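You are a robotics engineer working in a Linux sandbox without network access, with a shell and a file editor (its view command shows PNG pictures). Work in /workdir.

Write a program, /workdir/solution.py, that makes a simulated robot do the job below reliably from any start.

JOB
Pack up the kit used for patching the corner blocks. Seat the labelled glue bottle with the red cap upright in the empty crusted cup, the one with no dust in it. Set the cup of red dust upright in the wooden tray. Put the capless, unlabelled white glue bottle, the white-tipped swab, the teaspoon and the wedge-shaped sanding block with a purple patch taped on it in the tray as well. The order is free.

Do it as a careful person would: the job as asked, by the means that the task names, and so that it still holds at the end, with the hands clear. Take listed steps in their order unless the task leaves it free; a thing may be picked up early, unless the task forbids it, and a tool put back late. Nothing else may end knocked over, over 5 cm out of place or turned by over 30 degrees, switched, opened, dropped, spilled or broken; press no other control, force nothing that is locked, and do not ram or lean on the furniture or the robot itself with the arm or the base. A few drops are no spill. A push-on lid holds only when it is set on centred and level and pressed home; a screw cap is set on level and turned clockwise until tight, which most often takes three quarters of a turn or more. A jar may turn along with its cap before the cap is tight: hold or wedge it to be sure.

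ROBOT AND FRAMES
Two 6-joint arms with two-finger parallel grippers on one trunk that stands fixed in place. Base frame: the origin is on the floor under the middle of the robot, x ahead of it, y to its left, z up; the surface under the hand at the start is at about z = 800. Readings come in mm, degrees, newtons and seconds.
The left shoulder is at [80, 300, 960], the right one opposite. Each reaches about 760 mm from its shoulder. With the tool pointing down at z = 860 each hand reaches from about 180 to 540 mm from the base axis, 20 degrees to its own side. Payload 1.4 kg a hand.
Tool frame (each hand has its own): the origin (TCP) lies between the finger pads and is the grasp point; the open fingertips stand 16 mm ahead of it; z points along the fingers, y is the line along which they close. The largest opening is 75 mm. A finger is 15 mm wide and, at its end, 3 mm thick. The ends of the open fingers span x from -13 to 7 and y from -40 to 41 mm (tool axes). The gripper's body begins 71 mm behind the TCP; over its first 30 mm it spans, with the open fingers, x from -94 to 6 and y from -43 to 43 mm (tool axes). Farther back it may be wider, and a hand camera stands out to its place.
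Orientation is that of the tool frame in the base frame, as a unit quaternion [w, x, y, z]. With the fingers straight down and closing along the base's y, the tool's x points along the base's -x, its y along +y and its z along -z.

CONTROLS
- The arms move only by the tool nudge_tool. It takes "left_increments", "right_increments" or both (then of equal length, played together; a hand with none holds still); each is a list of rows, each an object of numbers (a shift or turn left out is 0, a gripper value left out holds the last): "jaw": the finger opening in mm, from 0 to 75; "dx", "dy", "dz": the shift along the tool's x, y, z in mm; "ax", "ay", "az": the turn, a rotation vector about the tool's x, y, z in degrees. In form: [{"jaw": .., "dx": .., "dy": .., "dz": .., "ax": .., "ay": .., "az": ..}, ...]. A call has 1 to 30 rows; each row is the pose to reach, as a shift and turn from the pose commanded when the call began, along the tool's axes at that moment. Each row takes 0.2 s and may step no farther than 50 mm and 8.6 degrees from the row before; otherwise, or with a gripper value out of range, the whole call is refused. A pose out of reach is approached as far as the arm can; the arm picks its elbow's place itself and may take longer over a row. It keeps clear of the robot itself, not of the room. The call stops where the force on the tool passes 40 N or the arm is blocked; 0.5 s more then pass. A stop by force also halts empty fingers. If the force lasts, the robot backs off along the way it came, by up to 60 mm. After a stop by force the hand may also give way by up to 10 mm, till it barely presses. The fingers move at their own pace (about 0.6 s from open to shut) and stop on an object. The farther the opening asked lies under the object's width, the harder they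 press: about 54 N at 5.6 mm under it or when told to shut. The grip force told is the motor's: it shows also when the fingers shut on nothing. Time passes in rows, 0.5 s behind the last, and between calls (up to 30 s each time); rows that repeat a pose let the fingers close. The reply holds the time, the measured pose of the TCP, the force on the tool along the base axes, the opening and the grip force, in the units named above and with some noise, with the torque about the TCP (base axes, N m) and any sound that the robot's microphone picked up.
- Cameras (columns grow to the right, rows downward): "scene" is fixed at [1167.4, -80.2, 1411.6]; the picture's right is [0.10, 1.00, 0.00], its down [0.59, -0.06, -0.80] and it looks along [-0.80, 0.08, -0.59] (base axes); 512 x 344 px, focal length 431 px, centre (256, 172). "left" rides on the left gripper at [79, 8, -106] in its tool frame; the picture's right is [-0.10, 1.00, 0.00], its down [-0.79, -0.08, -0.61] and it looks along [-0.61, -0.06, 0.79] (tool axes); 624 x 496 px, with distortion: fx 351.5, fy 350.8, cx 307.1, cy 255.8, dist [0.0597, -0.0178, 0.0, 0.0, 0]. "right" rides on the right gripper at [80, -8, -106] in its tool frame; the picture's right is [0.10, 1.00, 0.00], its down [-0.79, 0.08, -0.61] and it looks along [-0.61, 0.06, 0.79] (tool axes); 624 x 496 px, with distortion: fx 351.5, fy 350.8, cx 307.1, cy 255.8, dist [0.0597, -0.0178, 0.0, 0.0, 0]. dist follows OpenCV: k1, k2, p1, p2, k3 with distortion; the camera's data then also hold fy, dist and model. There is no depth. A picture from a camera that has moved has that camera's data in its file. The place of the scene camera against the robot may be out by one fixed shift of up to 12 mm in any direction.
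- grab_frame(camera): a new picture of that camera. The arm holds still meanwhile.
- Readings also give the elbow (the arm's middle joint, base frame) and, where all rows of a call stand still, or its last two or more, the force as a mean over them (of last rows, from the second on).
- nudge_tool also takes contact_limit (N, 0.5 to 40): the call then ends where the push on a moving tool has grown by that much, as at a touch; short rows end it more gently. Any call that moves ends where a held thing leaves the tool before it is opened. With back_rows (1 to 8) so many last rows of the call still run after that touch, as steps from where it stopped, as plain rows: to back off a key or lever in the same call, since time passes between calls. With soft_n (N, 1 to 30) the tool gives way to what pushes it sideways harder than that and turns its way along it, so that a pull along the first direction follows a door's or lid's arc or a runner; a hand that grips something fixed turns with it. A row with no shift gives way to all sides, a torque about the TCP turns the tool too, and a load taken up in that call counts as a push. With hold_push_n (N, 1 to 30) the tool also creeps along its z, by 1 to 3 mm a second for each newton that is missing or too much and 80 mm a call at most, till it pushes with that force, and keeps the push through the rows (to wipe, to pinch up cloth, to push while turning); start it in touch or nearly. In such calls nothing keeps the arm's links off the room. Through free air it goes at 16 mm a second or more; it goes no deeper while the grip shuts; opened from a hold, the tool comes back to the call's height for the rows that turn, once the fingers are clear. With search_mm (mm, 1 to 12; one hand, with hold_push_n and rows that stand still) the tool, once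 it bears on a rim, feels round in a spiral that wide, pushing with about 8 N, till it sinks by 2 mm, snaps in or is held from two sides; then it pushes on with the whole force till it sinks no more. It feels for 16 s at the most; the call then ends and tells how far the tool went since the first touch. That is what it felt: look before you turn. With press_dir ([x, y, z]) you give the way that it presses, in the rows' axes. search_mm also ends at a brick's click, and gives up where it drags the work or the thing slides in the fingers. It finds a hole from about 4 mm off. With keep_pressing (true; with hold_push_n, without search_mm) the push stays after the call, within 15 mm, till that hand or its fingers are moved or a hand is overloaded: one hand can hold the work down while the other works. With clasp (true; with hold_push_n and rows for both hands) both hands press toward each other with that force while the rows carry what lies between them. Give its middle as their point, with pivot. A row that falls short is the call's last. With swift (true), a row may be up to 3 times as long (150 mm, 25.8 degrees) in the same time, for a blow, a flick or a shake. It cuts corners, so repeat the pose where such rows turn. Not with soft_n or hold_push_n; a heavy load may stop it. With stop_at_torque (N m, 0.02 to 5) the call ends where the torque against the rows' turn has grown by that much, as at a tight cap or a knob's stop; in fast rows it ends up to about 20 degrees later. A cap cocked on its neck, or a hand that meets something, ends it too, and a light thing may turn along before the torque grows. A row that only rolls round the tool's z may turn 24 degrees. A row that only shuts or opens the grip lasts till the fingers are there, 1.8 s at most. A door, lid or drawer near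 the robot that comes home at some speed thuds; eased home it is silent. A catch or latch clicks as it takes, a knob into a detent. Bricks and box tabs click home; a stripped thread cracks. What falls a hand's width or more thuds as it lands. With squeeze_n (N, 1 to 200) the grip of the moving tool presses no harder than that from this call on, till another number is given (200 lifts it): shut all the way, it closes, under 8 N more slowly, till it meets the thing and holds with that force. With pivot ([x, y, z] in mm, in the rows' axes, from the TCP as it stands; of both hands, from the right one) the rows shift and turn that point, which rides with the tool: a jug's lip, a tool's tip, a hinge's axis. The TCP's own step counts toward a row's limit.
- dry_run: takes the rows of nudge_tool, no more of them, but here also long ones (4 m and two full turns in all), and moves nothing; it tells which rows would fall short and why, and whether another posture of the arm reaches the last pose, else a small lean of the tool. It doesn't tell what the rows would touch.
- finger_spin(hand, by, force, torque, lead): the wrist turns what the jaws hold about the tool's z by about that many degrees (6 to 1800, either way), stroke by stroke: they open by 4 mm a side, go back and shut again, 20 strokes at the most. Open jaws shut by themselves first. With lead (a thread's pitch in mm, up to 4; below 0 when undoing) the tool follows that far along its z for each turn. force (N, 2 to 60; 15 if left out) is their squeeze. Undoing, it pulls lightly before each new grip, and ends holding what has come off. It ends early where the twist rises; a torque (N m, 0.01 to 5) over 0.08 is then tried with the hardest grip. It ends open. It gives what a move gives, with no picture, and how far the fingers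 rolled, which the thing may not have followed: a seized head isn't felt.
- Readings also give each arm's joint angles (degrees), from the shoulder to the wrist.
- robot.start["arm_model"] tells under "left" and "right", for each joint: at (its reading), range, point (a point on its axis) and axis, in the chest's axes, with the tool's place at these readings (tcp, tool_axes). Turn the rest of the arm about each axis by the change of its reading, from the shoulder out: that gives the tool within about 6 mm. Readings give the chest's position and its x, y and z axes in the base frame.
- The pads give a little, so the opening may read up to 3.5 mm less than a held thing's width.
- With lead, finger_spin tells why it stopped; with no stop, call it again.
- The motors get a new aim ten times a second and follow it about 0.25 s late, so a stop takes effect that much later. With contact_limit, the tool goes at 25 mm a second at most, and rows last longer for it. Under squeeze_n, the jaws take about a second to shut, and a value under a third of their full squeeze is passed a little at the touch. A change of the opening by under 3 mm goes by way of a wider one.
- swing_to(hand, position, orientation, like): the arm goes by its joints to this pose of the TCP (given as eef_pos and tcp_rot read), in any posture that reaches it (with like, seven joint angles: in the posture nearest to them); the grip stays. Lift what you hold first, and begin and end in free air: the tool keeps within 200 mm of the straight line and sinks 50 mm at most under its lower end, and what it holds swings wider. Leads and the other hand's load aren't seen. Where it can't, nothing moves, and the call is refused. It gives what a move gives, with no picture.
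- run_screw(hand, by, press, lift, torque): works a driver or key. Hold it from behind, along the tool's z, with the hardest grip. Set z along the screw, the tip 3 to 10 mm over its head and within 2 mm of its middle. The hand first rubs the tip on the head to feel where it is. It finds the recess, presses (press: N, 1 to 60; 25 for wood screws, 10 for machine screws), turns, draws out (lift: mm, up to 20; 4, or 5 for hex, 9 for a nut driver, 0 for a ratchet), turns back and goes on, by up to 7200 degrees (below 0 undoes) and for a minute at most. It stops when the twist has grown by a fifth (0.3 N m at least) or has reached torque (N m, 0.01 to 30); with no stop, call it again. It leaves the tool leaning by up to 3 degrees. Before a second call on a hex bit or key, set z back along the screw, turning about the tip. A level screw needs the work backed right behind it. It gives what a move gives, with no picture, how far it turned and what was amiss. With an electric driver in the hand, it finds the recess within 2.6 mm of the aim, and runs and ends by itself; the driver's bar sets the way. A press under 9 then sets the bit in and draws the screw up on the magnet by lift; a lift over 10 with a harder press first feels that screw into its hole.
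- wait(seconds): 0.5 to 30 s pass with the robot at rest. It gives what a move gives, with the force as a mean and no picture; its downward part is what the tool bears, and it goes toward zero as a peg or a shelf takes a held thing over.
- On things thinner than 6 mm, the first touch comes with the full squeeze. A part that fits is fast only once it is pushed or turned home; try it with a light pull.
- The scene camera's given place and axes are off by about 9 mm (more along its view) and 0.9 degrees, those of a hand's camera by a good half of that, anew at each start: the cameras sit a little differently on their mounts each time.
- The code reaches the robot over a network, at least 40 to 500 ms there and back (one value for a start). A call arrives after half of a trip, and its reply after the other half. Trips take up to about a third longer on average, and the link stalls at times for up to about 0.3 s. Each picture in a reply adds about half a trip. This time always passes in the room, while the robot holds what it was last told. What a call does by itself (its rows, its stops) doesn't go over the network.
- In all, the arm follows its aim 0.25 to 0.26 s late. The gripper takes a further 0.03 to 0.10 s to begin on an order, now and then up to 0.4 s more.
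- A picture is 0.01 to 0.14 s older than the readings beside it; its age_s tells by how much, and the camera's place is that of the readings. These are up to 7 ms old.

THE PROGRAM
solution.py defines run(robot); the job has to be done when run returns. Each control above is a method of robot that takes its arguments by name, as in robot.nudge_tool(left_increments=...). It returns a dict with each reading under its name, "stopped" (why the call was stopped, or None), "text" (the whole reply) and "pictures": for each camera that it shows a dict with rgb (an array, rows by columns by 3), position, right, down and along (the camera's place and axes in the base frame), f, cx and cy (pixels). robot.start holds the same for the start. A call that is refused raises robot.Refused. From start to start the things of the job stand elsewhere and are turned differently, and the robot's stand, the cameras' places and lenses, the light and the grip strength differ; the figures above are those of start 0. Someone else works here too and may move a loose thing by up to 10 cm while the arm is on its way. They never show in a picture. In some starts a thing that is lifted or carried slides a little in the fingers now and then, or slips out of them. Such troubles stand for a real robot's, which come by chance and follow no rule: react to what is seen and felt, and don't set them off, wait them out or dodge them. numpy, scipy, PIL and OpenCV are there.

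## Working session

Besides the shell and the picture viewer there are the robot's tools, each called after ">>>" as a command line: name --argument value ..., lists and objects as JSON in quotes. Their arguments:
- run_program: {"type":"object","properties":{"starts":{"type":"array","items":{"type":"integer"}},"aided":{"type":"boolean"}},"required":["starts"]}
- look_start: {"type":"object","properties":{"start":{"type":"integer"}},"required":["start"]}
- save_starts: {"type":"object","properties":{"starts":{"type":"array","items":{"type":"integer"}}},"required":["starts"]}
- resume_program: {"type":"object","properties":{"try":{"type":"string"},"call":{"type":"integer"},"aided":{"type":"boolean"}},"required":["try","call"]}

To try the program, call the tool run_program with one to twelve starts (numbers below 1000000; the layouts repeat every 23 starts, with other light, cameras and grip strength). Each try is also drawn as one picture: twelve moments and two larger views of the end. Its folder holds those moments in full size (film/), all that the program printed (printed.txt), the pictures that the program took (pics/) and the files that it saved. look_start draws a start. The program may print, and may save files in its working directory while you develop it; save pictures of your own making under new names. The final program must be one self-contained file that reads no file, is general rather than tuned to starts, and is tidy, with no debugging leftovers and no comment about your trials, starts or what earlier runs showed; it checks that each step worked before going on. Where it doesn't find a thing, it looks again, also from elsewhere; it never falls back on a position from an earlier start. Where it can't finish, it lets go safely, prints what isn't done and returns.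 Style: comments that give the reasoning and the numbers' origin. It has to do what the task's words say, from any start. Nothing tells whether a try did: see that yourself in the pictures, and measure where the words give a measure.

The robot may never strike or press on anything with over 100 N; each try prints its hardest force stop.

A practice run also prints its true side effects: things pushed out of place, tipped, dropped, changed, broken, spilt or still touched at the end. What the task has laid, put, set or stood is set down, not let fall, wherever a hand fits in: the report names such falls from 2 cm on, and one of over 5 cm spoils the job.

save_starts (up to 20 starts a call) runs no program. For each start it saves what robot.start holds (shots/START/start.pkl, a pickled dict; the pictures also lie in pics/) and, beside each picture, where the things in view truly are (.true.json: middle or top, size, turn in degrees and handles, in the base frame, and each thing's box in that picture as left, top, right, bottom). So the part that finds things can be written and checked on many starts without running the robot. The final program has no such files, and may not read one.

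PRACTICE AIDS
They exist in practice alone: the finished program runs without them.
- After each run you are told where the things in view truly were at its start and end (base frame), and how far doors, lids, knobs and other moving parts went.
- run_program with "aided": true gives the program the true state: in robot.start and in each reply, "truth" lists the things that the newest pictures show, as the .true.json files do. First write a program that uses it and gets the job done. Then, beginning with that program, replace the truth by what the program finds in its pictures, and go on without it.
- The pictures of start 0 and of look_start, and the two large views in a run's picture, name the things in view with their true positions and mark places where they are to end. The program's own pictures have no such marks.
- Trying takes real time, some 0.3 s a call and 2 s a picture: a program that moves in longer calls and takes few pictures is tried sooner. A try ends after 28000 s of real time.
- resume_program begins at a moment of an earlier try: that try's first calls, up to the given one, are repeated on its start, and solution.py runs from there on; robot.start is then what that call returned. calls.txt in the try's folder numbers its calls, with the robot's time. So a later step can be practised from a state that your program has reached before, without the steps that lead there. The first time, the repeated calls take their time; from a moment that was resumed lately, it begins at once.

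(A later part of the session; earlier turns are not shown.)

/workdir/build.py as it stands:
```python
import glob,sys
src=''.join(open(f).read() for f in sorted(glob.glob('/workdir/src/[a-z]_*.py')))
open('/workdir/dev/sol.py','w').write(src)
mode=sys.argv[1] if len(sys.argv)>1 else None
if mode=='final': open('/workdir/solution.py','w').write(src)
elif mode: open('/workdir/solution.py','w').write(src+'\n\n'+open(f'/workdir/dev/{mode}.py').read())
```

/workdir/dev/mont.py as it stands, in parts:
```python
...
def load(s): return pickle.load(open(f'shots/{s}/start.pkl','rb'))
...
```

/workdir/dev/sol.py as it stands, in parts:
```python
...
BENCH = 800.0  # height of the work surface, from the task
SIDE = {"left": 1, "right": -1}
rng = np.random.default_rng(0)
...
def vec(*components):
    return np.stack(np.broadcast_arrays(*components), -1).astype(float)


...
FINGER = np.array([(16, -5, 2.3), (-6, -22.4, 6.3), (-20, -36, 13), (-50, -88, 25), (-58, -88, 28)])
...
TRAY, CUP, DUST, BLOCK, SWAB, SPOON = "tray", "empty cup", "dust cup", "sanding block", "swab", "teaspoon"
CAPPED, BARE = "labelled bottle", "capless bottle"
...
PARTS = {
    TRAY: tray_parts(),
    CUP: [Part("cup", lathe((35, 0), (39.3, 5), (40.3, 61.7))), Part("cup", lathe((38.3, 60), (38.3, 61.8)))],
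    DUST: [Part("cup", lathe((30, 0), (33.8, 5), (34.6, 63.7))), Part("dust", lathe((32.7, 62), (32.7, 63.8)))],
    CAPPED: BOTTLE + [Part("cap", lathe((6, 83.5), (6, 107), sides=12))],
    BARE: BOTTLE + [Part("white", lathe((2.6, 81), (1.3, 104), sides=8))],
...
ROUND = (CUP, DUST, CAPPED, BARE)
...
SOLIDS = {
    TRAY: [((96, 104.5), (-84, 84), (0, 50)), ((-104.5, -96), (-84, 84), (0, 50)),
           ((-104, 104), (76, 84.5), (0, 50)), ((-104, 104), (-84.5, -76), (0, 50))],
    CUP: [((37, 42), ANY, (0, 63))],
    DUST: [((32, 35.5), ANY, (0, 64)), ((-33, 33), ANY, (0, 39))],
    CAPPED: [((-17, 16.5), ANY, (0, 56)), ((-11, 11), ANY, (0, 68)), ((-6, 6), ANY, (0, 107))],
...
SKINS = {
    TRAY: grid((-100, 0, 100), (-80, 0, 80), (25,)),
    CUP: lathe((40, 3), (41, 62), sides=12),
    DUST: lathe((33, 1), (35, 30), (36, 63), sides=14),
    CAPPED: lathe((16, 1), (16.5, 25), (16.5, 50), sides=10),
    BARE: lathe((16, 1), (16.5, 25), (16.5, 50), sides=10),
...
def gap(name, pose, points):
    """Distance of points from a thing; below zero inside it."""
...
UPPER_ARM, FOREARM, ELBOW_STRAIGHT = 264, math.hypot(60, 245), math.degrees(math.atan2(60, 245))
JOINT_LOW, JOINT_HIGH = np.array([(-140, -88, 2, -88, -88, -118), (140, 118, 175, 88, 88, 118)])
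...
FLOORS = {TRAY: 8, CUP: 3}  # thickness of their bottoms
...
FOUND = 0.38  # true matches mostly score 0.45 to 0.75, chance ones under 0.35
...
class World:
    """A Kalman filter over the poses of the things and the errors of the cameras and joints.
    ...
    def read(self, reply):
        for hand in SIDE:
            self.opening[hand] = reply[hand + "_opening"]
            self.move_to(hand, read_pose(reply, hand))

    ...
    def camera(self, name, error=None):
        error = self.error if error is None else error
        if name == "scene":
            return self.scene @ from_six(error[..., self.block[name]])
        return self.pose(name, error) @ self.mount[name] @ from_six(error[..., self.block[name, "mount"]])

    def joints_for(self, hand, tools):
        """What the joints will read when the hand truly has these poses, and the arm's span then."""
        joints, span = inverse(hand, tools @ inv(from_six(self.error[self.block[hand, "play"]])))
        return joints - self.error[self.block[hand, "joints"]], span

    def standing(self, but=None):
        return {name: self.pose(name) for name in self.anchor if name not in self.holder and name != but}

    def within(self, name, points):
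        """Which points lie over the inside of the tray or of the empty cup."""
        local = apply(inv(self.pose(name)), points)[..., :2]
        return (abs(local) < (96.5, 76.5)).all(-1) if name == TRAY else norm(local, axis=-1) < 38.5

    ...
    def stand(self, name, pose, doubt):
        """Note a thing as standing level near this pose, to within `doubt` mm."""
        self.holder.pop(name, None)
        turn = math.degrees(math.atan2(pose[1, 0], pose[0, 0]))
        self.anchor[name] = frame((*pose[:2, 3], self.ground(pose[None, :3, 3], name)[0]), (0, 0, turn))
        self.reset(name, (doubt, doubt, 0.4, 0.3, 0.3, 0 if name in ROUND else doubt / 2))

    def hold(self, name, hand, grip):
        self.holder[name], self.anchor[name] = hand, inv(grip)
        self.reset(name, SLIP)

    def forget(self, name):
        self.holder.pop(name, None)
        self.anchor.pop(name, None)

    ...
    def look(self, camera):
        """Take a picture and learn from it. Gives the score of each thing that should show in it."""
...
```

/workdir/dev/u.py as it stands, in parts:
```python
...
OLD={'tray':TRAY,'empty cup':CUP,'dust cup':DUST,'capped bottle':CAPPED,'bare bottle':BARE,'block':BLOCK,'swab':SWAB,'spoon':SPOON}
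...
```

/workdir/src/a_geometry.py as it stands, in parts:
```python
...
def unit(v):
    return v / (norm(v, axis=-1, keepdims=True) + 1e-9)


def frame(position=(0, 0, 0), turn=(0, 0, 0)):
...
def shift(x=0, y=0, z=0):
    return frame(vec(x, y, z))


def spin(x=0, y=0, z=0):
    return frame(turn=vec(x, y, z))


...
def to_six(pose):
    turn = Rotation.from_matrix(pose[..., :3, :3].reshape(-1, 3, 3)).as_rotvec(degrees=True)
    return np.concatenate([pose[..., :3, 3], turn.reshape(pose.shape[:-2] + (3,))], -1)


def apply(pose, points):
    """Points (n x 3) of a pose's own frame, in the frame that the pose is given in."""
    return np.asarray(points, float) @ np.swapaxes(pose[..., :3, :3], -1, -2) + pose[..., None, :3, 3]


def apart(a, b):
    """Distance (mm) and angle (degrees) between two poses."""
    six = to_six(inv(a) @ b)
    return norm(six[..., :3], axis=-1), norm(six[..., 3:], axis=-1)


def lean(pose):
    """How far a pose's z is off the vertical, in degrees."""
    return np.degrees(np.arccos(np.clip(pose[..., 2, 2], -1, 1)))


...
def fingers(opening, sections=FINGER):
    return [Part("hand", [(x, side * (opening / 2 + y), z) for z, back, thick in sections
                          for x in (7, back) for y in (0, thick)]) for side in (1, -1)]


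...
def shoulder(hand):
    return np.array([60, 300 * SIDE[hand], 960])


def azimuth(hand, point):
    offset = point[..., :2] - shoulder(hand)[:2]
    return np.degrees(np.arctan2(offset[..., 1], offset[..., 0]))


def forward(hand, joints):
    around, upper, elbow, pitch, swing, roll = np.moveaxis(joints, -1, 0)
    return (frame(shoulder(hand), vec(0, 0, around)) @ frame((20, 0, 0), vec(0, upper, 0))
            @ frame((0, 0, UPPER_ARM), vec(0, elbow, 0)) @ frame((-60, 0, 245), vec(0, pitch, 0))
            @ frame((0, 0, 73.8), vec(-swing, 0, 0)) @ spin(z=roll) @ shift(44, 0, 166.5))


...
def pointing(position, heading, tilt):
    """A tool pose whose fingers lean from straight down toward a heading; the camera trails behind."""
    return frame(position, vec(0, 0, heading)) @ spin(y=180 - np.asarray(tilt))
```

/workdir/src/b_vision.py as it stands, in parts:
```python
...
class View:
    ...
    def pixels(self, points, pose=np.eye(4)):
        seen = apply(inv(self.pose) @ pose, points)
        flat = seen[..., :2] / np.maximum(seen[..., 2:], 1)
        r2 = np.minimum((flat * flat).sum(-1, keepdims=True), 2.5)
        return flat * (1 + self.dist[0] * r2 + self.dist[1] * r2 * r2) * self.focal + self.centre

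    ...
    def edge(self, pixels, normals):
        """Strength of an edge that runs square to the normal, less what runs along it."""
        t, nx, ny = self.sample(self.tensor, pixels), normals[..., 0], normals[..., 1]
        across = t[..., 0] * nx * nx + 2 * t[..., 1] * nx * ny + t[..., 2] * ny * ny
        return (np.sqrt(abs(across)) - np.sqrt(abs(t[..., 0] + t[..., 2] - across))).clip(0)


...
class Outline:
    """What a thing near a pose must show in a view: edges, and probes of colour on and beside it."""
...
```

```bash
cd /workdir && cat > src/d_plan.py <<'E'


# ---------------------------------------------------------------- planning
# Plans are found by trying many at once and adding up what speaks against each. A cost of
# about 1 is a near miss or an awkward posture; from HOPELESS on something would touch.
HOPELESS = 9
# (least, best, most) for: the TCP's place along the thing and its height, how far the fingers
# lean along the thing (tilt), and the opening on the way in. Width is what the fingers close on;
# aside is the distance from the thing's axis (the cup is pinched by its wall); roll is how far
# it may be turned about its length when let go, since it then settles by itself.
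GRIPS = {
    SWAB: dict(width=4, aside=0, roll=30, along=(-12, 0, 12), height=(0, 0, 0), tilt=(-15, 10, 45), opening=(20, 36, 36)),
    SPOON: dict(width=5, aside=0, roll=18, along=(-10, 4, 12), height=(2, 2, 2), tilt=(-15, 10, 45), opening=(20, 36, 36)),
    BLOCK: dict(width=31, aside=0, roll=6, along=(-5, 0, 5), height=(18, 21, 27), tilt=(-15, 20, 55), opening=(46, 60, 60)),
    BARE: dict(width=33, aside=0, roll=2, along=(0, 0, 0), height=(36, 42, 46), tilt=(25, 38, 55), opening=(48, 62, 62)),
    CAPPED: dict(width=12, aside=0, roll=2, along=(-2, 0, 0), height=(92, 92, 94), tilt=(10, 35, 64), opening=(32, 50, 50)),
    DUST: dict(width=3, aside=33.5, roll=2, along=(-8, -2, 2), height=(52, 54, 60), tilt=(10, 30, 64), opening=(16, 26, 26)),
}
# Where each should go in the tray: (away from the robot, to its left, turn). The flat things
# lie along the near wall, where the right arm reaches best; the left arm fills the far side.
SLOTS = {SWAB: (-52, 0, 90), SPOON: (-30, 18, 90), BLOCK: (26, -55, -20), BARE: (50, -8, 0), DUST: (32, 50, 0)}


def hand_points(opening):
    """Points over the hand, and the radius that each stands for: fingers, body, camera, wrist."""
    z = np.array([16, 8, 0, -8, -20, -32, -45, -58])
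    back, thick = (np.interp(-z, -FINGER[:, 0], FINGER[:, k]) for k in (1, 2))
    finger = np.vstack([vec(7, 0, z), vec(7, thick, z), vec(back, 0, z), vec(back, thick, z),
                        vec(back / 2, thick, z)[3:], vec(7, 43, -58)[None]])
    finger = finger + vec(0, np.asarray(opening)[..., None] / 2, 0)
    balls = np.array([(x, y, -78, 20) for x in (-76, -44, -12) for y in (-25, 0, 25)]
                     + [(84, 0, -110, 22), (55, 0, -115, 9), (30, 0, -115, 9)]
                     + [(-44, 0, z, 40) for z in (-135, -185, -235)])
    points = np.concatenate([finger, finger * (1, -1, 1), np.broadcast_to(balls[:, :3], finger.shape[:-2] + (len(balls), 3))], -2)
    return points, np.r_[np.zeros(2 * finger.shape[-2]), balls[:, 3]]


def crowding(gaps, room):
    return ((room - gaps).clip(0) / room) ** 2 + 2 * (1 - gaps).clip(0)


def clash(things, points, radii=0.0, room=15):
    """Cost of bringing each set of points (... x n x 3) close to things (name -> pose)."""
    cost = np.zeros(points.shape[:-2])
    radii = np.broadcast_to(radii, points.shape[:-1])
    for name, pose in things.items():
        size = norm(SKINS[name][:, :2], axis=1).max() + room + 8
        near = np.hypot(points[..., 0] - pose[0, 3], points[..., 1] - pose[1, 3]) < size + radii
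        near &= points[..., 2] - radii < pose[2, 3] + np.max(SOLIDS[name], axis=0)[2, 1] + room
        if near.any():
            gaps = np.full(near.shape, float(room))
            gaps[near] = gap(name, pose, points[near]) - radii[near]
            cost += crowding(gaps.min(-1), room)
    return cost


def strain(world, hand, tools):
    """Cost of poses at the end of the arm's reach (516 mm straight) or of a joint's range."""
    joints, span = world.joints_for(hand, tools)
    over = np.maximum(JOINT_LOW + 5 - joints, joints - JOINT_HIGH + 5)
    return (2 * (span - 513).clip(0) + 0.2 * ((span - 485).clip(0) / 25) ** 2
            + over.clip(0).sum(-1) + 0.05 * (((over + 20).clip(0) / 20) ** 2).sum(-1))


def trouble(world, hand, tools, opening, name=None, grip=None):
    """Cost of hand poses: reach, and nearness to the bench and to all but the named thing, which
    rides along if there is a grip (the tool's pose in the thing's frame)."""
    others = world.standing(but=name)
    points, radii = hand_points(opening)
    points = apply(tools, points)
    over_bench = (points[..., 2] - radii)[..., radii > 0].min(-1) - BENCH - FLOORS[TRAY]
    cost = strain(world, hand, tools) + clash(others, points, radii) + crowding(over_bench, 12)
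    if grip is not None:
        cost = cost + clash(others, apply(tools @ inv(grip), SKINS[name]), room=10)
    return cost


def optimise(cost, ranges, rounds=40, crowd=70):
    """Differential evolution. `ranges` maps names to (least, best, most); cost(values) judges many
    at once, and leaving the best value costs a little more. Gives the least cost and its values."""
    names = list(ranges)
    low, best, high = np.array([[r[0], np.nan if r[1] is None else r[1], r[2]] for r in ranges.values()], float).T

    def judge(x):
        return cost(dict(zip(names, x.T))) + np.nansum(((x - best) / (high - low + 1e-6)) ** 2, axis=1)

    x = rng.uniform(low, high, (12 * crowd, len(names)))
    costs = judge(x)
    keep = np.argsort(costs)[:crowd]
    x, costs = x[keep], costs[keep]
    for _ in range(rounds):
        leaders = x[np.argsort(costs)[rng.integers(crowd // 5, size=crowd)]]
        tried = x + rng.uniform(0.4, 0.9, (crowd, 1)) * (leaders - x + rng.permutation(x) - rng.permutation(x))
        tried = np.where(rng.random(x.shape) < 0.7, tried, x).clip(low, high)
        new = judge(tried)
        x[new < costs], costs = tried[new < costs], np.minimum(new, costs)
    return costs.min(), dict(zip(names, x[costs.argmin()]))


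def to_polar(hand, tool):
    """A pose as (azimuth, radius, height, heading from the azimuth, sideways lean, tilt) about the shoulder."""
    around = azimuth(hand, tool[:3, 3])
    angles = Rotation.from_matrix((spin(z=-around) @ tool @ spin(y=180))[:3, :3]).as_euler("ZXY", degrees=True)
    return np.r_[around, norm((tool[:3, 3] - shoulder(hand))[:2]), tool[2, 3], angles * (1, 1, -1)]


def from_polar(hand, polar):
    around, radius, height, heading, sideways, tilt = np.moveaxis(polar, -1, 0)
    return (frame(shoulder(hand) * (1, 1, 0), vec(0, 0, around)) @ frame(vec(radius, 0, height), vec(0, 0, heading))
            @ spin(x=sideways) @ spin(y=180 - tilt))


def plan_travel(world, hand, goal, opening):
    """A way to a pose, by two points raised and drawn in as far as needed. Even steps in polar
    terms turn a carried thing only about the vertical. Gives the cost and the corner poses."""
    name = next((name for name, holder in world.holder.items() if holder == hand), None)
    grip = inv(world.pose(name)) @ world.pose(hand) if name else None
    start, end = to_polar(hand, world.pose(hand)), to_polar(hand, goal)

    def corners(v):
        first = start + vec(0, -v["in"], v["up"], 0, 0, 0) + 0.08 * (end - start)
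        second = end + vec(0, -v["out"], v["down"], 0, 0, 0) - 0.08 * (end - start)
        return np.stack(np.broadcast_arrays(start, first, second, end), -2)

    weights = np.array([np.interp([0.5, 1, *np.linspace(1.1, 1.9, 9), 2, 2.5], range(4), row) for row in np.eye(4)]).T

    def cost(v):
        tools = from_polar(hand, weights @ corners(v))
        # Half a finger's breadth lower too, since the arm trails its aim when it goes fast.
        costs = trouble(world, hand, shift(z=-7) @ tools, opening, name, grip) + strain(world, hand, tools)
        return costs.max(-1) + costs.mean(-1)

    ranges = {"up": (0, 0, 130), "in": (0, 0, 150), "down": (0, 0, 130), "out": (0, 0, 150)}
    least, values = optimise(cost, ranges, rounds=6, crowd=15)
    return least, from_polar(hand, corners(values))


def backed_off(tools, up, back):
    """A hand pose raised, and drawn back toward its own camera."""
    behind = unit(np.cross(tools[..., :3, 1], (0, 0, -1)))
    return frame(behind * np.asarray(back)[..., None] + vec(0, 0, up)) @ tools


def tray_frame(world):
    """The tray's floor, with x away from the robot and y along the tray to the robot's left."""
    pose = world.pose(TRAY) @ shift(z=FLOORS[TRAY])
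    return pose @ spin(z=90 if pose[0, 1] > 0 else -90)


def grip_pose(world, hand, name, v):
    """The tool's pose in a thing's frame. Flat things are gripped with the fingertips on the bench."""
    pose, height = world.pose(name), v["height"]
    if name in ROUND:
        turn = azimuth(hand, pose[:3, 3]) - math.degrees(math.atan2(pose[1, 0], pose[0, 0])) + v["heading"]
    else:
        turn = 180 * (v["flip"] > 0)
    if name in (SWAB, SPOON):
        tilt = np.radians(v["tilt"])
        height = height + 16 * np.cos(tilt) + np.maximum(7 * np.sin(tilt), -5 * np.sin(tilt))
        along = v["along"] * np.cos(np.radians(turn)) - 10 * np.sin(tilt)
    else:
        along = v["along"]
    return spin(z=turn) @ pointing(vec(along, np.sign(v["flip"]) * GRIPS[name]["aside"], height), 0, v["tilt"])


def rest_ranges(name):
    """What is free in setting a thing down."""
    roll = GRIPS[name]["roll"]
    ranges = {"roll": (-roll, 0, roll), "pitch": (-4, 0, 4), "turn": (-90, None, 90), "over": (-1, None, 1),
              "rise": (45, 70, 90), "retreat": (0, 15, 60)}
    if name == CAPPED:
        return dict(ranges, u=(-14, 0, 14), v=(-14, 0, 14))
    return dict(ranges, u=(-60, SLOTS[name][0], 60), v=(-80, SLOTS[name][1], 80))


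def rest_pose(world, hand, name, grip, v):
    """The thing's pose when it is let go."""
    box = shift(*world.pose(CUP)[:3, 3] + (0, 0, FLOORS[CUP])) if name == CAPPED else tray_frame(world)
    place = box @ shift(v["u"], v["v"])
    if name in ROUND:
        heading = np.degrees(np.arctan2(-grip[..., 0, 1], grip[..., 1, 1]))
        upright = frame(place[..., :3, 3], vec(0, 0, azimuth(hand, place[..., :3, 3]) + v["turn"]))
        pose = upright @ spin(v["roll"], v["pitch"]) @ spin(z=-heading)
    else:
        free = 1 if name == BLOCK else 0.15
        pose = place @ spin(z=SLOTS[name][2] + free * v["turn"] + 180 * (v["over"] > 0)) @ spin(v["roll"], v["pitch"])
    # Leaning, it meets the floor with an edge.
    lowest = apply(pose, np.vstack([part.corners for part in PARTS[name]]))[..., 2].min(-1)
    return shift(z=box[2, 3] - lowest) @ pose


def release_opening(name):
    return GRIPS[name]["width"] + 11


def rest_cost(world, hand, name, grip, v):
    pose = rest_pose(world, hand, name, grip, v)
    tool = pose @ grip
    tools = np.stack([backed_off(tool, share * v["rise"], share * v["retreat"]) for share in (0, 0.3, 1)]
                     + [shift(z=v["rise"]) @ tool])
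    cost = trouble(world, hand, tools, release_opening(name), name).sum(0)
    skin = apply(pose, SKINS[name])
    cost += 2 * clash(world.standing(but=name), skin, room=10)
    if name != CAPPED:
        tray = tray_frame(world)
        cost += (abs(apply(inv(tray), skin)[..., :2]) - (76, 96)).max((-1, -2)).clip(0)
        waiting = {other: tray @ frame((u, w, 0), (0, 0, turn)) for other, (u, w, turn) in SLOTS.items() if other != name
                   and not (other in world.anchor and world.within(TRAY, world.pose(other)[None, :3, 3])[0])}
        cost += 0.1 * clash(waiting, skin, room=8)
    return cost


def plan_rest(world, hand, name):
    """Where to set down the held thing. Gives the cost, the hand's pose there and the plan's values."""
    grip = inv(world.pose(name)) @ world.pose(hand)
    least, values = optimise(lambda v: rest_cost(world, hand, name, grip, v), rest_ranges(name), rounds=30, crowd=50)
    return least, rest_pose(world, hand, name, grip, values), values


def plan_pick(world, hand, name):
    """A grip that suits both the thing's present place and its goal. Gives the cost and the values."""
    pose, spec = world.pose(name), GRIPS[name]

    def cost(v):
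        grip = grip_pose(world, hand, name, v)
        tool = pose @ spin(x=0) @ grip @ spin(x=0)
        tools = np.stack([backed_off(tool, share * v["up"], share * v["back"]) for share in (0, 0.25, 0.55, 1)])
        points, radii = hand_points(v["opening"])
        own = clash({name: pose}, apply(tools, points), radii, room=7)
        return ((trouble(world, hand, tools, v["opening"], name, grip) + own).sum(0)
                + rest_cost(world, hand, name, grip, v))

    ranges = {key: spec[key] for key in ("along", "height", "tilt", "opening")}
    ranges.update(rest_ranges(name), heading=(-80, 0, 80), flip=(-1, None, 1), up=(50, 70, 90), back=(0, 25, 70))
    return optimise(cost, ranges)
E
sed -i 's/tool = pose @ spin(x=0) @ grip @ spin(x=0)/tool = pose @ grip/' src/d_plan.py
python3 build.py; cat > dev/t_plan.py <<'E'
from u import *
AB={TRAY:'T',CUP:'C',DUST:'D',CAPPED:'L',BARE:'B',BLOCK:'K',SWAB:'W',SPOON:'S'}
class Fake: pass
def make(s):
    things=pickle.load(open(f'shots/{s}/fit.pkl','rb'))[0];things={OLD[k]:v for k,v in things.items()}
    r=Fake();r.start=pickle.load(open(f'shots/{s}/start.pkl','rb'));w=World(r)
    for n in PARTS:
        if n in things: w.stand(n,things[n],2)
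    return w
ORDER=[(SWAB,'right'),(SPOON,'right'),(CAPPED,'right'),(BLOCK,'left'),(BARE,'left'),(DUST,'left')]
def job(s):
    w=make(s);out='%2d '%s;t=time.time();C=[]
    for n,h in ORDER:
        if n not in w.anchor: out+=AB[n]+' -- ';C.append(np.nan);continue
        c,v=plan_pick(w,h,n);g=grip_pose(w,h,n,v);P=rest_pose(w,h,n,g,v);rc=rest_cost(w,h,n,g,v)
        out+='%s %4.1f/%4.1f t%2.0f (%3.0f,%3.0f) | '%(AB[n],c,rc,v['tilt'],v['u'],v['v']);w.stand(n,P,2);C.append(c)
    return out+'%.0fs'%(time.time()-t),C
if __name__=='__main__':
    from multiprocessing import Pool
    R=Pool(2).map(job,range(23));print('\n'.join(r[0] for r in R));C=np.array([r[1] for r in R]);print(np.nanmedian(C,0),np.nanmax(C,0))
E
time python3 dev/t_plan.py
```

```text
 0 W  0.3/ 0.1 t24 (-16,  0) | S  0.5/ 0.2 t26 (-39, 12) | L  0.2/ 0.0 t58 ( -1, -1) | K  1.0/ 0.3 t35 ( 30,-42) | B  0.7/ 0.6 t40 ( 51,  0) | D  5.0/ 1.7 t64 ( 35, 57) | 4s
 1 W  0.2/ 0.1 t15 (-46,  1) | S  0.7/ 0.2 t 6 (-22, 13) | L  0.0/ 0.0 t45 ( -1, -0) | K  1.1/ 0.4 t35 ( 27,-40) | B  0.6/ 0.3 t38 ( 50, -1) | D  1.9/ 0.3 t48 ( 32, 54) | 4s
 2 W  0.3/ 0.1 t21 (-17, -0) | S  0.6/ 0.3 t32 (-43, 16) | L  0.2/ 0.0 t58 ( -2, -0) | K 70.6/ 0.9 t47 ( 15,  7) | B  0.5/ 0.3 t42 ( 34,-65) | D  6.6/ 4.3 t54 (-36, 26) | 4s
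 3 W  0.2/ 0.1 t25 (-45, -0) | S  0.3/ 0.1 t21 (-15, 14) | L  0.1/ 0.0 t48 ( -1, -0) | K  1.9/ 1.0 t28 (-17, 44) | B  0.0/ 0.0 t36 ( 44,-10) | D  1.8/ 0.8 t44 ( 37, -9) | 4s
 4 W  0.1/ 0.0 t23 (-46,  0) | S  0.3/ 0.1 t19 (-21, 11) | L  0.0/ 0.0 t45 ( -0, -1) | K  0.8/ 0.2 t28 ( 22,-39) | B  0.6/ 0.4 t36 ( 52, -2) | D  1.8/ 0.5 t57 ( 32, 52) | 4s
 5 W  0.2/ 0.0 t17 (-46,  1) | S  0.1/ 0.1 t15 (-21, 12) | L  0.0/ 0.0 t39 ( -1, -0) | K  0.3/ 0.1 t10 ( 20,-37) | B  0.4/ 0.4 t34 ( 52, -2) | D  1.1/ 0.2 t43 ( 34, 53) | 4s
 6 W  0.5/ 0.1 t12 (-44,  1) | S  0.3/ 0.1 t17 (-18, 16) | L  0.0/ 0.0 t45 ( -1, -0) | K  1.7/ 1.3 t25 ( 33, 18) | B  0.1/ 0.0 t38 ( 28,-52) | D  4.2/ 3.1 t46 (-34, 34) | 4s
 7 W  0.4/ 0.2 t19 (-48,  1) | S  0.3/ 0.2 t13 (-23, -5) | L  0.1/ 0.0 t49 ( -1, -0) | K  0.2/ 0.0 t28 ( 22,-34) | B  0.4/ 0.3 t33 ( 51,  1) | D  2.3/ 0.9 t47 ( 37, 57) | 6s
 8 W  0.2/ 0.0 t25 (-47, -0) | S  0.1/ 0.1 t20 (-22, 11) | L  0.1/ 0.0 t48 ( -0, -0) | K 332.2/ 1.4 t49 ( 12,-40) | B  0.3/ 0.1 t37 ( 11,  1) | D  1.4/ 0.4 t51 ( 34, 54) | 5s
 9 W  0.2/ 0.1 t15 (-47,  0) | S  0.1/ 0.1 t16 (-22, 11) | L  0.0/ 0.0 t40 ( -0,  0) | K  0.3/ 0.0 t23 ( 20,-41) | B  0.2/ 0.2 t37 ( 50, -3) | D  0.9/ 0.1 t43 ( 34, 53) | 5s
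10 W  0.1/ 0.0 t21 (-49,  0) | S  0.1/ 0.0 t16 (-23, 11) | L  0.0/ 0.0 t39 ( -1,  0) | K  0.1/ 0.0 t26 ( 25,-42) | B  0.3/ 0.2 t37 ( 50, -1) | D  1.3/ 0.5 t45 ( 34, 56) | 7s
11 W  0.2/ 0.1 t24 (-45,  0) | S  0.3/ 0.1 t18 (-18, 14) | L  0.1/ 0.0 t49 ( -1, -0) | K  1.6/ 0.9 t28 ( 30,-40) | B  2.4/ 1.5 t44 (-50,  7) | D  0.9/ 0.0 t52 ( 29, 47) | 5s
12 W  0.3/ 0.1 t33 (-46, -1) | S  0.4/ 0.1 t27 (-20, 16) | L  0.1/ 0.0 t52 ( -1, -1) | K  1.3/ 1.2 t20 ( 29,-30) | B  2.7/ 2.0 t33 (-47, 24) | D  0.8/ 0.1 t48 ( 29, 54) | 4s
13 W  0.4/ 0.1 t28 (-15,  1) | S  0.3/ 0.2 t27 (-40,  4) | L  0.2/ 0.0 t58 ( -2, -0) | K  0.8/ 0.4 t29 ( 15,-38) | B  0.2/ 0.2 t39 ( 50, -3) | D  1.3/ 0.3 t50 ( 34, 54) | 5s
14 W  0.5/ 0.1 t31 (-43,  1) | S  0.4/ 0.1 t29 (-15, 16) | L  0.1/ 0.0 t52 ( -0, -0) | K  1.2/ 0.9 t25 ( 36,-42) | B  2.2/ 1.3 t37 (-45, 27) | D  0.8/ 0.0 t42 ( 32, 44) | 4s
15 W  0.3/ 0.1 t26 (-45, -1) | S  0.4/ 0.1 t25 (-15, 17) | L  0.2/ 0.0 t55 ( -1,  0) | K  1.8/ 1.0 t31 (-20, 39) | B  0.2/ 0.0 t39 ( 26,-10) | D  2.7/ 0.9 t62 ( 35, 54) | 5s
16 W  0.1/ 0.1 t18 (-47, -1) | S  0.7/ 0.1 t17 (-19, 14) | L  0.0/ 0.0 t45 ( -0, -0) | K  1.7/ 1.2 t27 ( 31, 17) | B  0.1/ 0.0 t37 ( 29,-49) | D  5.6/ 2.5 t47 (-30,-35) | 5s
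17 W  0.1/ 0.0 t16 (-48, -1) | S  0.3/ 0.1 t29 (-21, 15) | L  0.0/ 0.0 t37 (  0, -0) | K  0.9/ 0.5 t28 ( 25,-33) | B  1.1/ 1.0 t34 ( 54,  3) | D  0.9/ 0.1 t44 ( 24, 53) | 5s
18 W  0.4/ 0.1 t17 (-16,  0) | S  0.3/ 0.1 t27 (-40, 16) | L  0.2/ 0.0 t55 ( -1, -0) | K  1.5/ 1.1 t44 ( 17,  7) | B  0.9/ 0.3 t41 ( 12,-59) | D 13.5/ 5.1 t62 (-39, 33) | 5s
19 W  0.3/ 0.1 t29 (-46,  0) | S  0.2/ 0.1 t21 (-20, 11) | L  0.2/ 0.0 t55 ( -2, -0) | K  1.3/ 0.8 t42 ( 11,-40) | B  0.6/ 0.2 t42 ( 10,  2) | D  1.7/ 0.8 t46 ( 37, 56) | 4s
20 W  0.3/ 0.1 t29 (-44, -0) | S  0.4/ 0.1 t29 (-17, 15) | L  0.1/ 0.0 t52 ( -2, -0) | K  1.6/ 1.1 t15 ( 27, 36) | B  0.1/ 0.0 t36 ( 43,-33) | D  4.4/ 2.4 t48 (-33, 36) | 7s
21 W  0.1/ 0.0 t17 (-46, -0) | S  0.1/ 0.1 t18 (-22, 10) | L  0.0/ 0.0 t40 ( -0,  0) | K  0.1/ 0.0 t22 ( 21,-38) | B  0.5/ 0.4 t35 ( 51, -1) | D  1.3/ 0.4 t39 ( 35, 53) | 5s
22 W  0.3/ 0.0 t38 (-49,  1) | S  0.3/ 0.1 t18 (-19, 12) | L  0.1/ 0.0 t49 ( -1, -1) | K  1.8/ 1.1 t34 ( 18, 43) | B  0.0/ 0.0 t36 ( 44,-24) | D  4.2/ 2.6 t44 ( 35,-35) | 5s
[0.26 0.32 0.07 1.3  0.41 1.78] [  0.53   0.7    0.21 332.24   2.74  13.49]
real	0m57.404s
user	1m46.432s
sys	0m2.201s
```

```bash
cd /workdir && cat > src/e_job.py <<'E'


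# ---------------------------------------------------------------- moving
FRICTION = np.array([0.2, 0.7, 0.5, 0.37, 0.35, 0.37])  # degrees by which each joint trails its aim
OPEN = 75


class Setback(Exception):
    """A step did not work out; the job looks again and tries anew."""


class Arm:
    """Moves one hand to true poses. Rows count from the commanded pose, so that is kept here."""

    def __init__(self, robot, world, hand):
        self.robot, self.world, self.hand = robot, world, hand
        self.aim = world.joints[hand].copy()

    def send(self, aims, jaw=None, **options):
        """Play joint aims, one to a row."""
        for first in range(0, len(aims), 30):
            batch = aims[first:first + 30]
            steps = to_six(inv(forward(self.hand, self.aim)) @ forward(self.hand, batch))
            rows = [dict(zip(("dx", "dy", "dz", "ax", "ay", "az"), step.tolist())) for step in steps]
            if jaw is not None:
                rows = [dict(row, jaw=float(jaw)) for row in rows]
            reply = self.robot.nudge_tool(**{self.hand + "_increments": rows}, **options)
            self.world.read(reply)
            self.aim = batch[-1].copy()
            if reply["stopped"] or abs(self.aim - self.world.joints[self.hand]).max() > 6:
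                self.aim = self.world.joints[self.hand].copy()
                raise Setback(f"the {self.hand} arm was stopped: {reply['stopped'] or 'it fell short'}")

    def glide(self, corners, pace=25, jaw=None):
        """Go through poses at up to `pace` mm a row, easing in and out."""
        hand, world = self.hand, self.world
        polar = np.array([to_polar(hand, pose) for pose in [world.pose(hand), *corners]])
        shares = np.linspace(0, len(corners), 40 * len(corners) + 1)
        fine = np.column_stack([np.interp(shares, range(len(polar)), column) for column in polar.T])
        poses = from_polar(hand, fine)
        distance, angle = apart(poses[:-1], poses[1:])
        rows = np.r_[0, np.cumsum(np.maximum(distance / pace, angle / 5) + 1e-6)]
        time = np.linspace(0, 1, int(1.3 * rows[-1]) + 3)[1:]
        at = rows[-1] * (time - 0.3 * np.sin(2 * np.pi * time) / (2 * np.pi))
        joints = world.joints_for(hand, from_polar(hand, np.column_stack([np.interp(at, rows, c) for c in fine.T])))[0]
        # Each joint is aimed ahead by its friction, in the direction in which it is moving.
        lead, last, aims = self.aim - world.joints[hand], world.joints[hand], []
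        for wanted in joints:
            lead, last = np.clip(lead + 4 * (wanted - last), -FRICTION, FRICTION), wanted
            aims.append(wanted + lead)
        self.send(self.reachable(np.array(aims)), jaw)

    @staticmethod
    def reachable(aims):
        low = JOINT_LOW + 1.0
        low[2] = ELBOW_STRAIGHT + 6
        return aims.clip(low, JOINT_HIGH - 1)

    def settle(self, pose, within=1.2, tries=3):
        """Push on the joints that have stuck short of a pose, until the fingertips are there."""
        for _ in range(tries):
            if apart(self.world.pose(self.hand), pose)[0] < within:
                break
            wanted, now = self.world.joints_for(self.hand, pose)[0], self.world.joints[self.hand]
            way = np.sign(wanted - now)
            lead = way * np.maximum(FRICTION, way * (self.aim - now)).clip(0, 2)
            aim = np.where(abs(wanted - now) > 0.07, wanted + lead, self.aim)
            self.send(self.reachable(np.array([(self.aim + aim) / 2, aim])))

    def travel(self, goal, jaw=None):
        """Go to a pose by a way that is clear of everything known."""
        opening = max(self.world.opening[self.hand], jaw or 0)
        _, corners = plan_travel(self.world, self.hand, goal, opening)
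        self.glide(corners[1:], 22 if self.hand in self.world.holder.values() else 30, jaw)

    def grip(self, jaw, squeeze=200):
        self.send(np.array([self.aim] * 2), jaw, squeeze_n=squeeze)
        return self.world.opening[self.hand]


# ---------------------------------------------------------------- the job
# The flat things go in first, while there is room for the fingers beside them.
ORDER = (SWAB, SPOON, CAPPED, BLOCK, BARE, DUST)
SQUEEZE = {SWAB: 20, SPOON: 25, CAPPED: 20, BLOCK: 20, BARE: 15, DUST: 30}  # N


class Job:
    def __init__(self, robot):
        self.world = World(robot)
        self.arms = {hand: Arm(robot, self.world, hand) for hand in SIDE}
        self.parked = set()

    def park(self, hand):
        """Out to the side and high: clear of the things, the other arm and the scene camera's view."""
        if hand not in self.parked:
            self.arms[hand].travel(from_polar(hand, np.array([65 * SIDE[hand], 270, 1030, 0, 0, 10])), OPEN)
            self.parked.add(hand)

    def take(self, hand):
        """Give one arm the bench to itself."""
        self.park(next(other for other in SIDE if other != hand))
        self.parked.discard(hand)
        return self.arms[hand]

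    def view(self, hand, point, swing=0):
        """Look at a place from well above the tallest thing, with the place between the fingers."""
        heading = azimuth(hand, point) + swing
        tool = pointing((*point[:2], 990), heading, 15) @ np.eye(4)
        polar = to_polar(hand, backed_off(tool, 0, 110))
        polar[1] = np.clip(polar[1], 240, 440)
        self.take(hand).travel(from_polar(hand, polar), OPEN)
        return self.world.look(hand)

    def survey(self):
        world = self.world
        for hand, arm in self.arms.items():  # the hands start lower than the bottles' tops
            arm.glide([shift(z=90) @ world.pose(hand)])
        for hand in SIDE:
            self.park(hand)
        world.look("scene")

    def sees(self, hand, name):
        return self.world.look(hand).get(name, 0) > FOUND

    def find(self, hand, name):
        """Look at a thing; if it isn't there, look all over, from other places."""
        world = self.world
        if name in world.anchor and self.view(hand, world.pose(name)[:3, 3]).get(name, 0) > FOUND:
            return
        raise Setback(f"the {name} was not found")

    def pick(self, hand, name):
        world, arm = self.world, self.take(hand)
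        for _ in range(4):
            cost, plan = plan_pick(world, hand, name)
            if cost > HOPELESS:
                raise Setback(f"no safe grip on the {name}")
            planned = world.pose(name)

            def tool(share):
                pose = world.pose(name) @ grip_pose(world, hand, name, plan)
                return backed_off(pose, share * plan["up"], share * plan["back"])

            def still_there():
                if not self.sees(hand, name):
                    return False
                distance, angle = apart(planned, world.pose(name))
                return distance < 15 and (angle < 10 or name in ROUND)

            arm.travel(tool(1), OPEN)
            if not still_there():
                continue
            arm.grip(plan["opening"])
            arm.glide([tool(0.7), tool(0.35)], 12)
            if not still_there():
                arm.glide([backed_off(world.pose(hand), 0.65 * plan["up"], 0.65 * plan["back"])], 12)
                continue
            arm.glide([tool(0.15), tool(0)], 8)
            arm.settle(tool(0))
            world.look(hand)
            arm.grip(0, SQUEEZE[name])
            lifted, stood = [tool(0.25), tool(1)], world.pose(name)
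            world.hold(name, hand, grip_pose(world, hand, name, plan))
            arm.glide(lifted, 10)
            if self.holds(hand, name):
                return
            arm.grip(OPEN)
            world.stand(name, stood, 5)
        raise Setback(f"the {name} could not be picked up")

    def holds(self, hand, name):
        seen = self.sees(hand, name)
        return self.world.opening[hand] > max(GRIPS[name]["width"] - 5, 0.3) or seen

    def put(self, hand, name):
        world, arm = self.world, self.arms[hand]

        def tool():
            grip = inv(world.pose(name)) @ world.pose(hand)
            return rest_pose(world, hand, name, grip, plan) @ grip

        for _ in range(2):
            cost, _, plan = plan_rest(world, hand, name)
            arm.travel(shift(z=plan["rise"]) @ tool())
            if not self.holds(hand, name):
                world.forget(name)
                raise Setback(f"the {name} slipped out of the fingers")
            grip = inv(world.pose(name)) @ world.pose(hand)
            if rest_cost(world, hand, name, grip, plan) < cost + 1:
                break
        arm.glide([shift(z=plan["rise"] - 10) @ tool(), shift(z=12) @ tool()], 10)
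        world.look(hand)
        arm.settle(shift(z=10) @ tool(), 2)
        arm.glide([shift(z=-3) @ tool()], 4)
        world.look(hand)
        rests = world.pose(name)
        arm.grip(release_opening(name))
        world.stand(name, rests, 4)
        here = world.pose(hand)
        arm.glide([backed_off(here, share * plan["rise"], share * plan["retreat"]) for share in (0.3, 1)], 10)
        arm.grip(OPEN)
        world.look(hand)

    def fetch(self, name):
        hand = "right" if name in (SWAB, SPOON, CAPPED) else "left"
        self.find(hand, name)
        self.pick(hand, name)
        self.put(hand, name)


def run(robot):
    job = Job(robot)
    job.survey()
    for name in ORDER:
        try:
            job.fetch(name)
        except Setback as setback:
            print(setback)
    for hand in SIDE:
        job.park(hand)
    job.world.look("scene")
E
cat > dev/dbg.py <<'E'
# ---- development wrapper (not part of the final program)
import pickle, time, traceback
np.set_printoptions(suppress=True, linewidth=200, precision=1)
_LOG, _TXT, _S = [], [], {'n': 0, 'truth': {}, 'view': None, 'clock': 0}
_AB = {TRAY: 'T', CUP: 'C', DUST: 'D', CAPPED: 'L', BARE: 'B', BLOCK: 'K', SWAB: 'W', SPOON: 'S'}
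_NM = {'wooden tray': TRAY, 'bottle cup': CUP, 'red dust cup': DUST, 'labelled thin-glue bottle': CAPPED, 'bare thin-glue bottle': BARE, 'taped sanding block': BLOCK, 'glue swab': SWAB, 'teaspoon': SPOON}
def _note(*a): _TXT.append('%3d ' % _S['n'] + ' '.join(str(x) for x in a))
class _Proxy:
    def __init__(s, robot):
        s.r = robot; s.Refused = robot.Refused; s.start = s.clean('start', {}, robot.start)
    def clean(s, name, k, r):
        r = dict(r); l = dict(r); l['pictures'] = {c: {a: b for a, b in p.items() if a != 'rgb'} for c, p in r.get('pictures', {}).items()}
        _LOG.append((name, k, l)); tr = r.pop('truth', None)
        if name in ('grab_frame', 'start'): _S['truth'] = {_NM[t['name']]: t for t in tr or [] if t['name'] in _NM and 'centre' in t and 'size' in t}
        if name == 'grab_frame': _S['rgb'] = r['pictures'][k['camera']]['rgb']
        extra = [x for x in r.get('text', '').split('\n') if not x.startswith(('clock', 'left', 'right', 'chest')) and name == 'nudge_tool']
        if extra or r.get('stopped'): _note('   !!', r.get('stopped'), ' / '.join(extra)[:300])
        _S['last'] = r if 'clock' in r else _S.get('last'); return r
    def __getattr__(s, name):
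        def f(**k):
            _S['n'] += 1; return s.clean(name, k, getattr(s.r, name)(**k))
        return f
def _wrap(owner, name, after):
    f = getattr(owner, name) if owner else globals()[name]
    def g(*a, **k):
        r = f(*a, **k); after(r, *a, **k); return r
    setattr(owner, name, g) if owner else globals().__setitem__(name, g)
def _aim(r, w, view, cam):
    if _S['view'] is not view: _S['view'] = view; _S['pre'] = view.pose.copy()
def _look(sc, w, cam, *a, **k):
    v = _S['view']; d = to_six(inv(_S['pre']) @ w.camera(cam)); out = []
    for n, s in sc.items():
        t = _S['truth'].get(n); e = ''
        if t and n in w.anchor:
            c = apply(w.pose(n), [[0, 0, {TRAY: 25, CUP: 31, DUST: 32, CAPPED: 52, BARE: 52, BLOCK: 18, SWAB: 4, SPOON: 7}[n]]])[0]; e = '/%.0f' % norm(c - t['centre'])
            if n in w.holder: e += '(dz%.0f tilt %.0f vs %s)' % (c[2] - t['centre'][2], lean(w.pose(n)), t['tilt'])
        out.append('%s%s%.2f%s' % (_AB[n], '*' * (n in w.holder), s, e))
    _note('look', cam[0], 'corr %.1f %.1f' % (norm(d[:3]), norm(d[3:])), ' '.join(out))
    im = _S['rgb'][:, :, ::-1].copy(); w.aim(v, cam)
    for n in w.anchor:
        o = Outline(v, n, w.pose(n), spacing=5)
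        for u in v.pixels(o.points, w.pose(n)): cv2.circle(im, (int(u[0] * 16), int(u[1] * 16)), 14, (0, 255, 0) if sc.get(n, 0) > FOUND else (0, 0, 255), -1, cv2.LINE_AA, 4)
    cv2.imwrite('o%03d.jpg' % _S['n'], im, [cv2.IMWRITE_JPEG_QUALITY, 85])
def _moved(tag):
    def f(r, arm, goal, *a, **k):
        g = goal[-1] if tag == 'glide' else goal; p = arm.world.pose(arm.hand); L = _S['last']
        _note(' ', tag, arm.hand[0], g[:3, 3].round(), 'err', p[:3, 3] - g[:3, 3], 'lag', (arm.aim - arm.world.joints[arm.hand]), 'Fz', L[arm.hand + '_force'][2], 'op', L[arm.hand + '_opening'])
    return f
def _fmt(v): return ' '.join('%s=%.0f' % (k, x) for k, x in v.items())
_wrap(World, 'aim', _aim); _wrap(World, 'look', _look); _wrap(Arm, 'glide', _moved('glide')); _wrap(Arm, 'settle', _moved('settle'))
_wrap(Arm, 'grip', lambda r, arm, jaw, *a, **k: _note('  grip', round(jaw), '->', r, _S['last'][arm.hand + '_grip_force']))
_wrap(None, 'plan_pick', lambda r, w, h, n, *a, **k: _note('PICK', h[0], n, '%.1f' % r[0], _fmt(r[1])))
_wrap(None, 'plan_rest', lambda r, w, h, n, *a, **k: _note('REST', h[0], n, '%.1f' % r[0], _fmt(r[-1])))
_wrap(None, 'plan_travel', lambda r, *a, **k: r[0] > 3 and _note('  travel cost %.1f' % r[0]))
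_wrap(World, 'stand', lambda r, w, n, *a, **k: _note('  stand', n, w.pose(n)[:3, 3].round()))
_run, _print = run, print
def print(*a): _note('PRINT', *a); _print(*a)
def run(robot):
    t = time.process_time()
    try: _run(_Proxy(robot))
    except Exception: _note(traceback.format_exc()); _print(traceback.format_exc()[-600:])
    _note('cpu', round(time.process_time() - t), 'clock', _S['last']['clock'])
    open('notes.txt', 'w').write('\n'.join(_TXT) + '\n'); pickle.dump(_LOG, open('log.pkl', 'wb'))
E
python3 - <<'E'
s=open('/workdir/src/d_plan.py').read()
s=s.replace("        cost += 0.1 * clash(waiting, skin, room=8)\n","        cost += 0.2 * clash(waiting, skin, room=8) + ((v[\"u\"] - SLOTS[name][0]) ** 2 + (v[\"v\"] - SLOTS[name][1]) ** 2) / 45 ** 2\n")
s=s.replace("SLOTS = {SWAB: (-52, 0, 90), SPOON: (-30, 18, 90), BLOCK: (26, -55, -20), BARE: (50, -8, 0), DUST: (32, 50, 0)}","SLOTS = {SWAB: (-50, 0, 90), SPOON: (-27, 15, 90), BLOCK: (24, -50, -20), BARE: (50, -4, 0), DUST: (32, 52, 0)}")
open('/workdir/src/d_plan.py','w').write(s)
E
python3 build.py dbg
```

```text
(no output)
```

>>> run_program --starts '[21]' --aided true

```text
start 21: the program ran to its end; ended at 328 s after 169 calls; force stops 0; side effects: none; picture: runs/007_start21/film.png
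truly, at the start (base frame, mm): labelled thin-glue bottle middle [514.0, -280.0, 852.0], turned -176.0 degrees; taped sanding block middle [498.0, 322.0, 818.0], turned -75.0 degrees; wooden tray top [420.0, 20.0, 808.0], turned -92.0 degrees; red dust cup middle [558.0, 183.0, 832.0], turned 166.0 degrees; bare thin-glue bottle middle [412.0, 229.0, 852.0], turned 171.0 degrees; teaspoon middle [412.0, -277.0, 807.0], turned -36.0 degrees; glue swab middle [422.0, -151.0, 804.0], turned 23.0 degrees; wooden tray middle [420.0, 20.0, 825.0], turned -90.0 degrees; nozzle cap middle [514.0, -280.0, 895.0], turned -176.0 degrees; corner block middle [738.0, 256.0, 819.0], turned -142.0 degrees; corner block middle [762.0, 289.0, 819.0], turned 171.0 degrees; sander hose middle [698.0, -581.0, 821.0]; corner block middle [735.0, 137.0, 822.0], turned 75.0 degrees; corner block middle [767.0, 177.0, 826.0], turned 127.0 degrees; corner block middle [798.0, 255.0, 822.0], turned -102.0 degrees; bottle cup middle [590.0, -80.0, 831.0], turned -90.0 degrees
truly, at the end (base frame, mm): labelled thin-glue bottle middle [589.0, -78.0, 856.0], turned -155.0 degrees; taped sanding block middle [446.0, -24.0, 826.0], turned -49.0 degrees; wooden tray top [420.0, 20.0, 808.0], turned -92.0 degrees; red dust cup middle [454.0, 72.0, 840.0], turned 161.0 degrees; bare thin-glue bottle middle [412.0, 229.0, 852.0], turned 171.0 degrees; teaspoon middle [412.0, -277.0, 807.0], turned -36.0 degrees; glue swab middle [363.0, 23.0, 812.0], turned 96.0 degrees
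truly, parts that move: sander lever turns from 0 (shut) to 9 (open) degrees: -0 at the start, -0 to -0 on the way, -0 at the end; sander pad turns from 0 (shut) to 360 (open) degrees: 0 at the start, 0 to 0 on the way, 0 at the end
the teaspoon could not be picked up
the capless bottle could not be picked up
```

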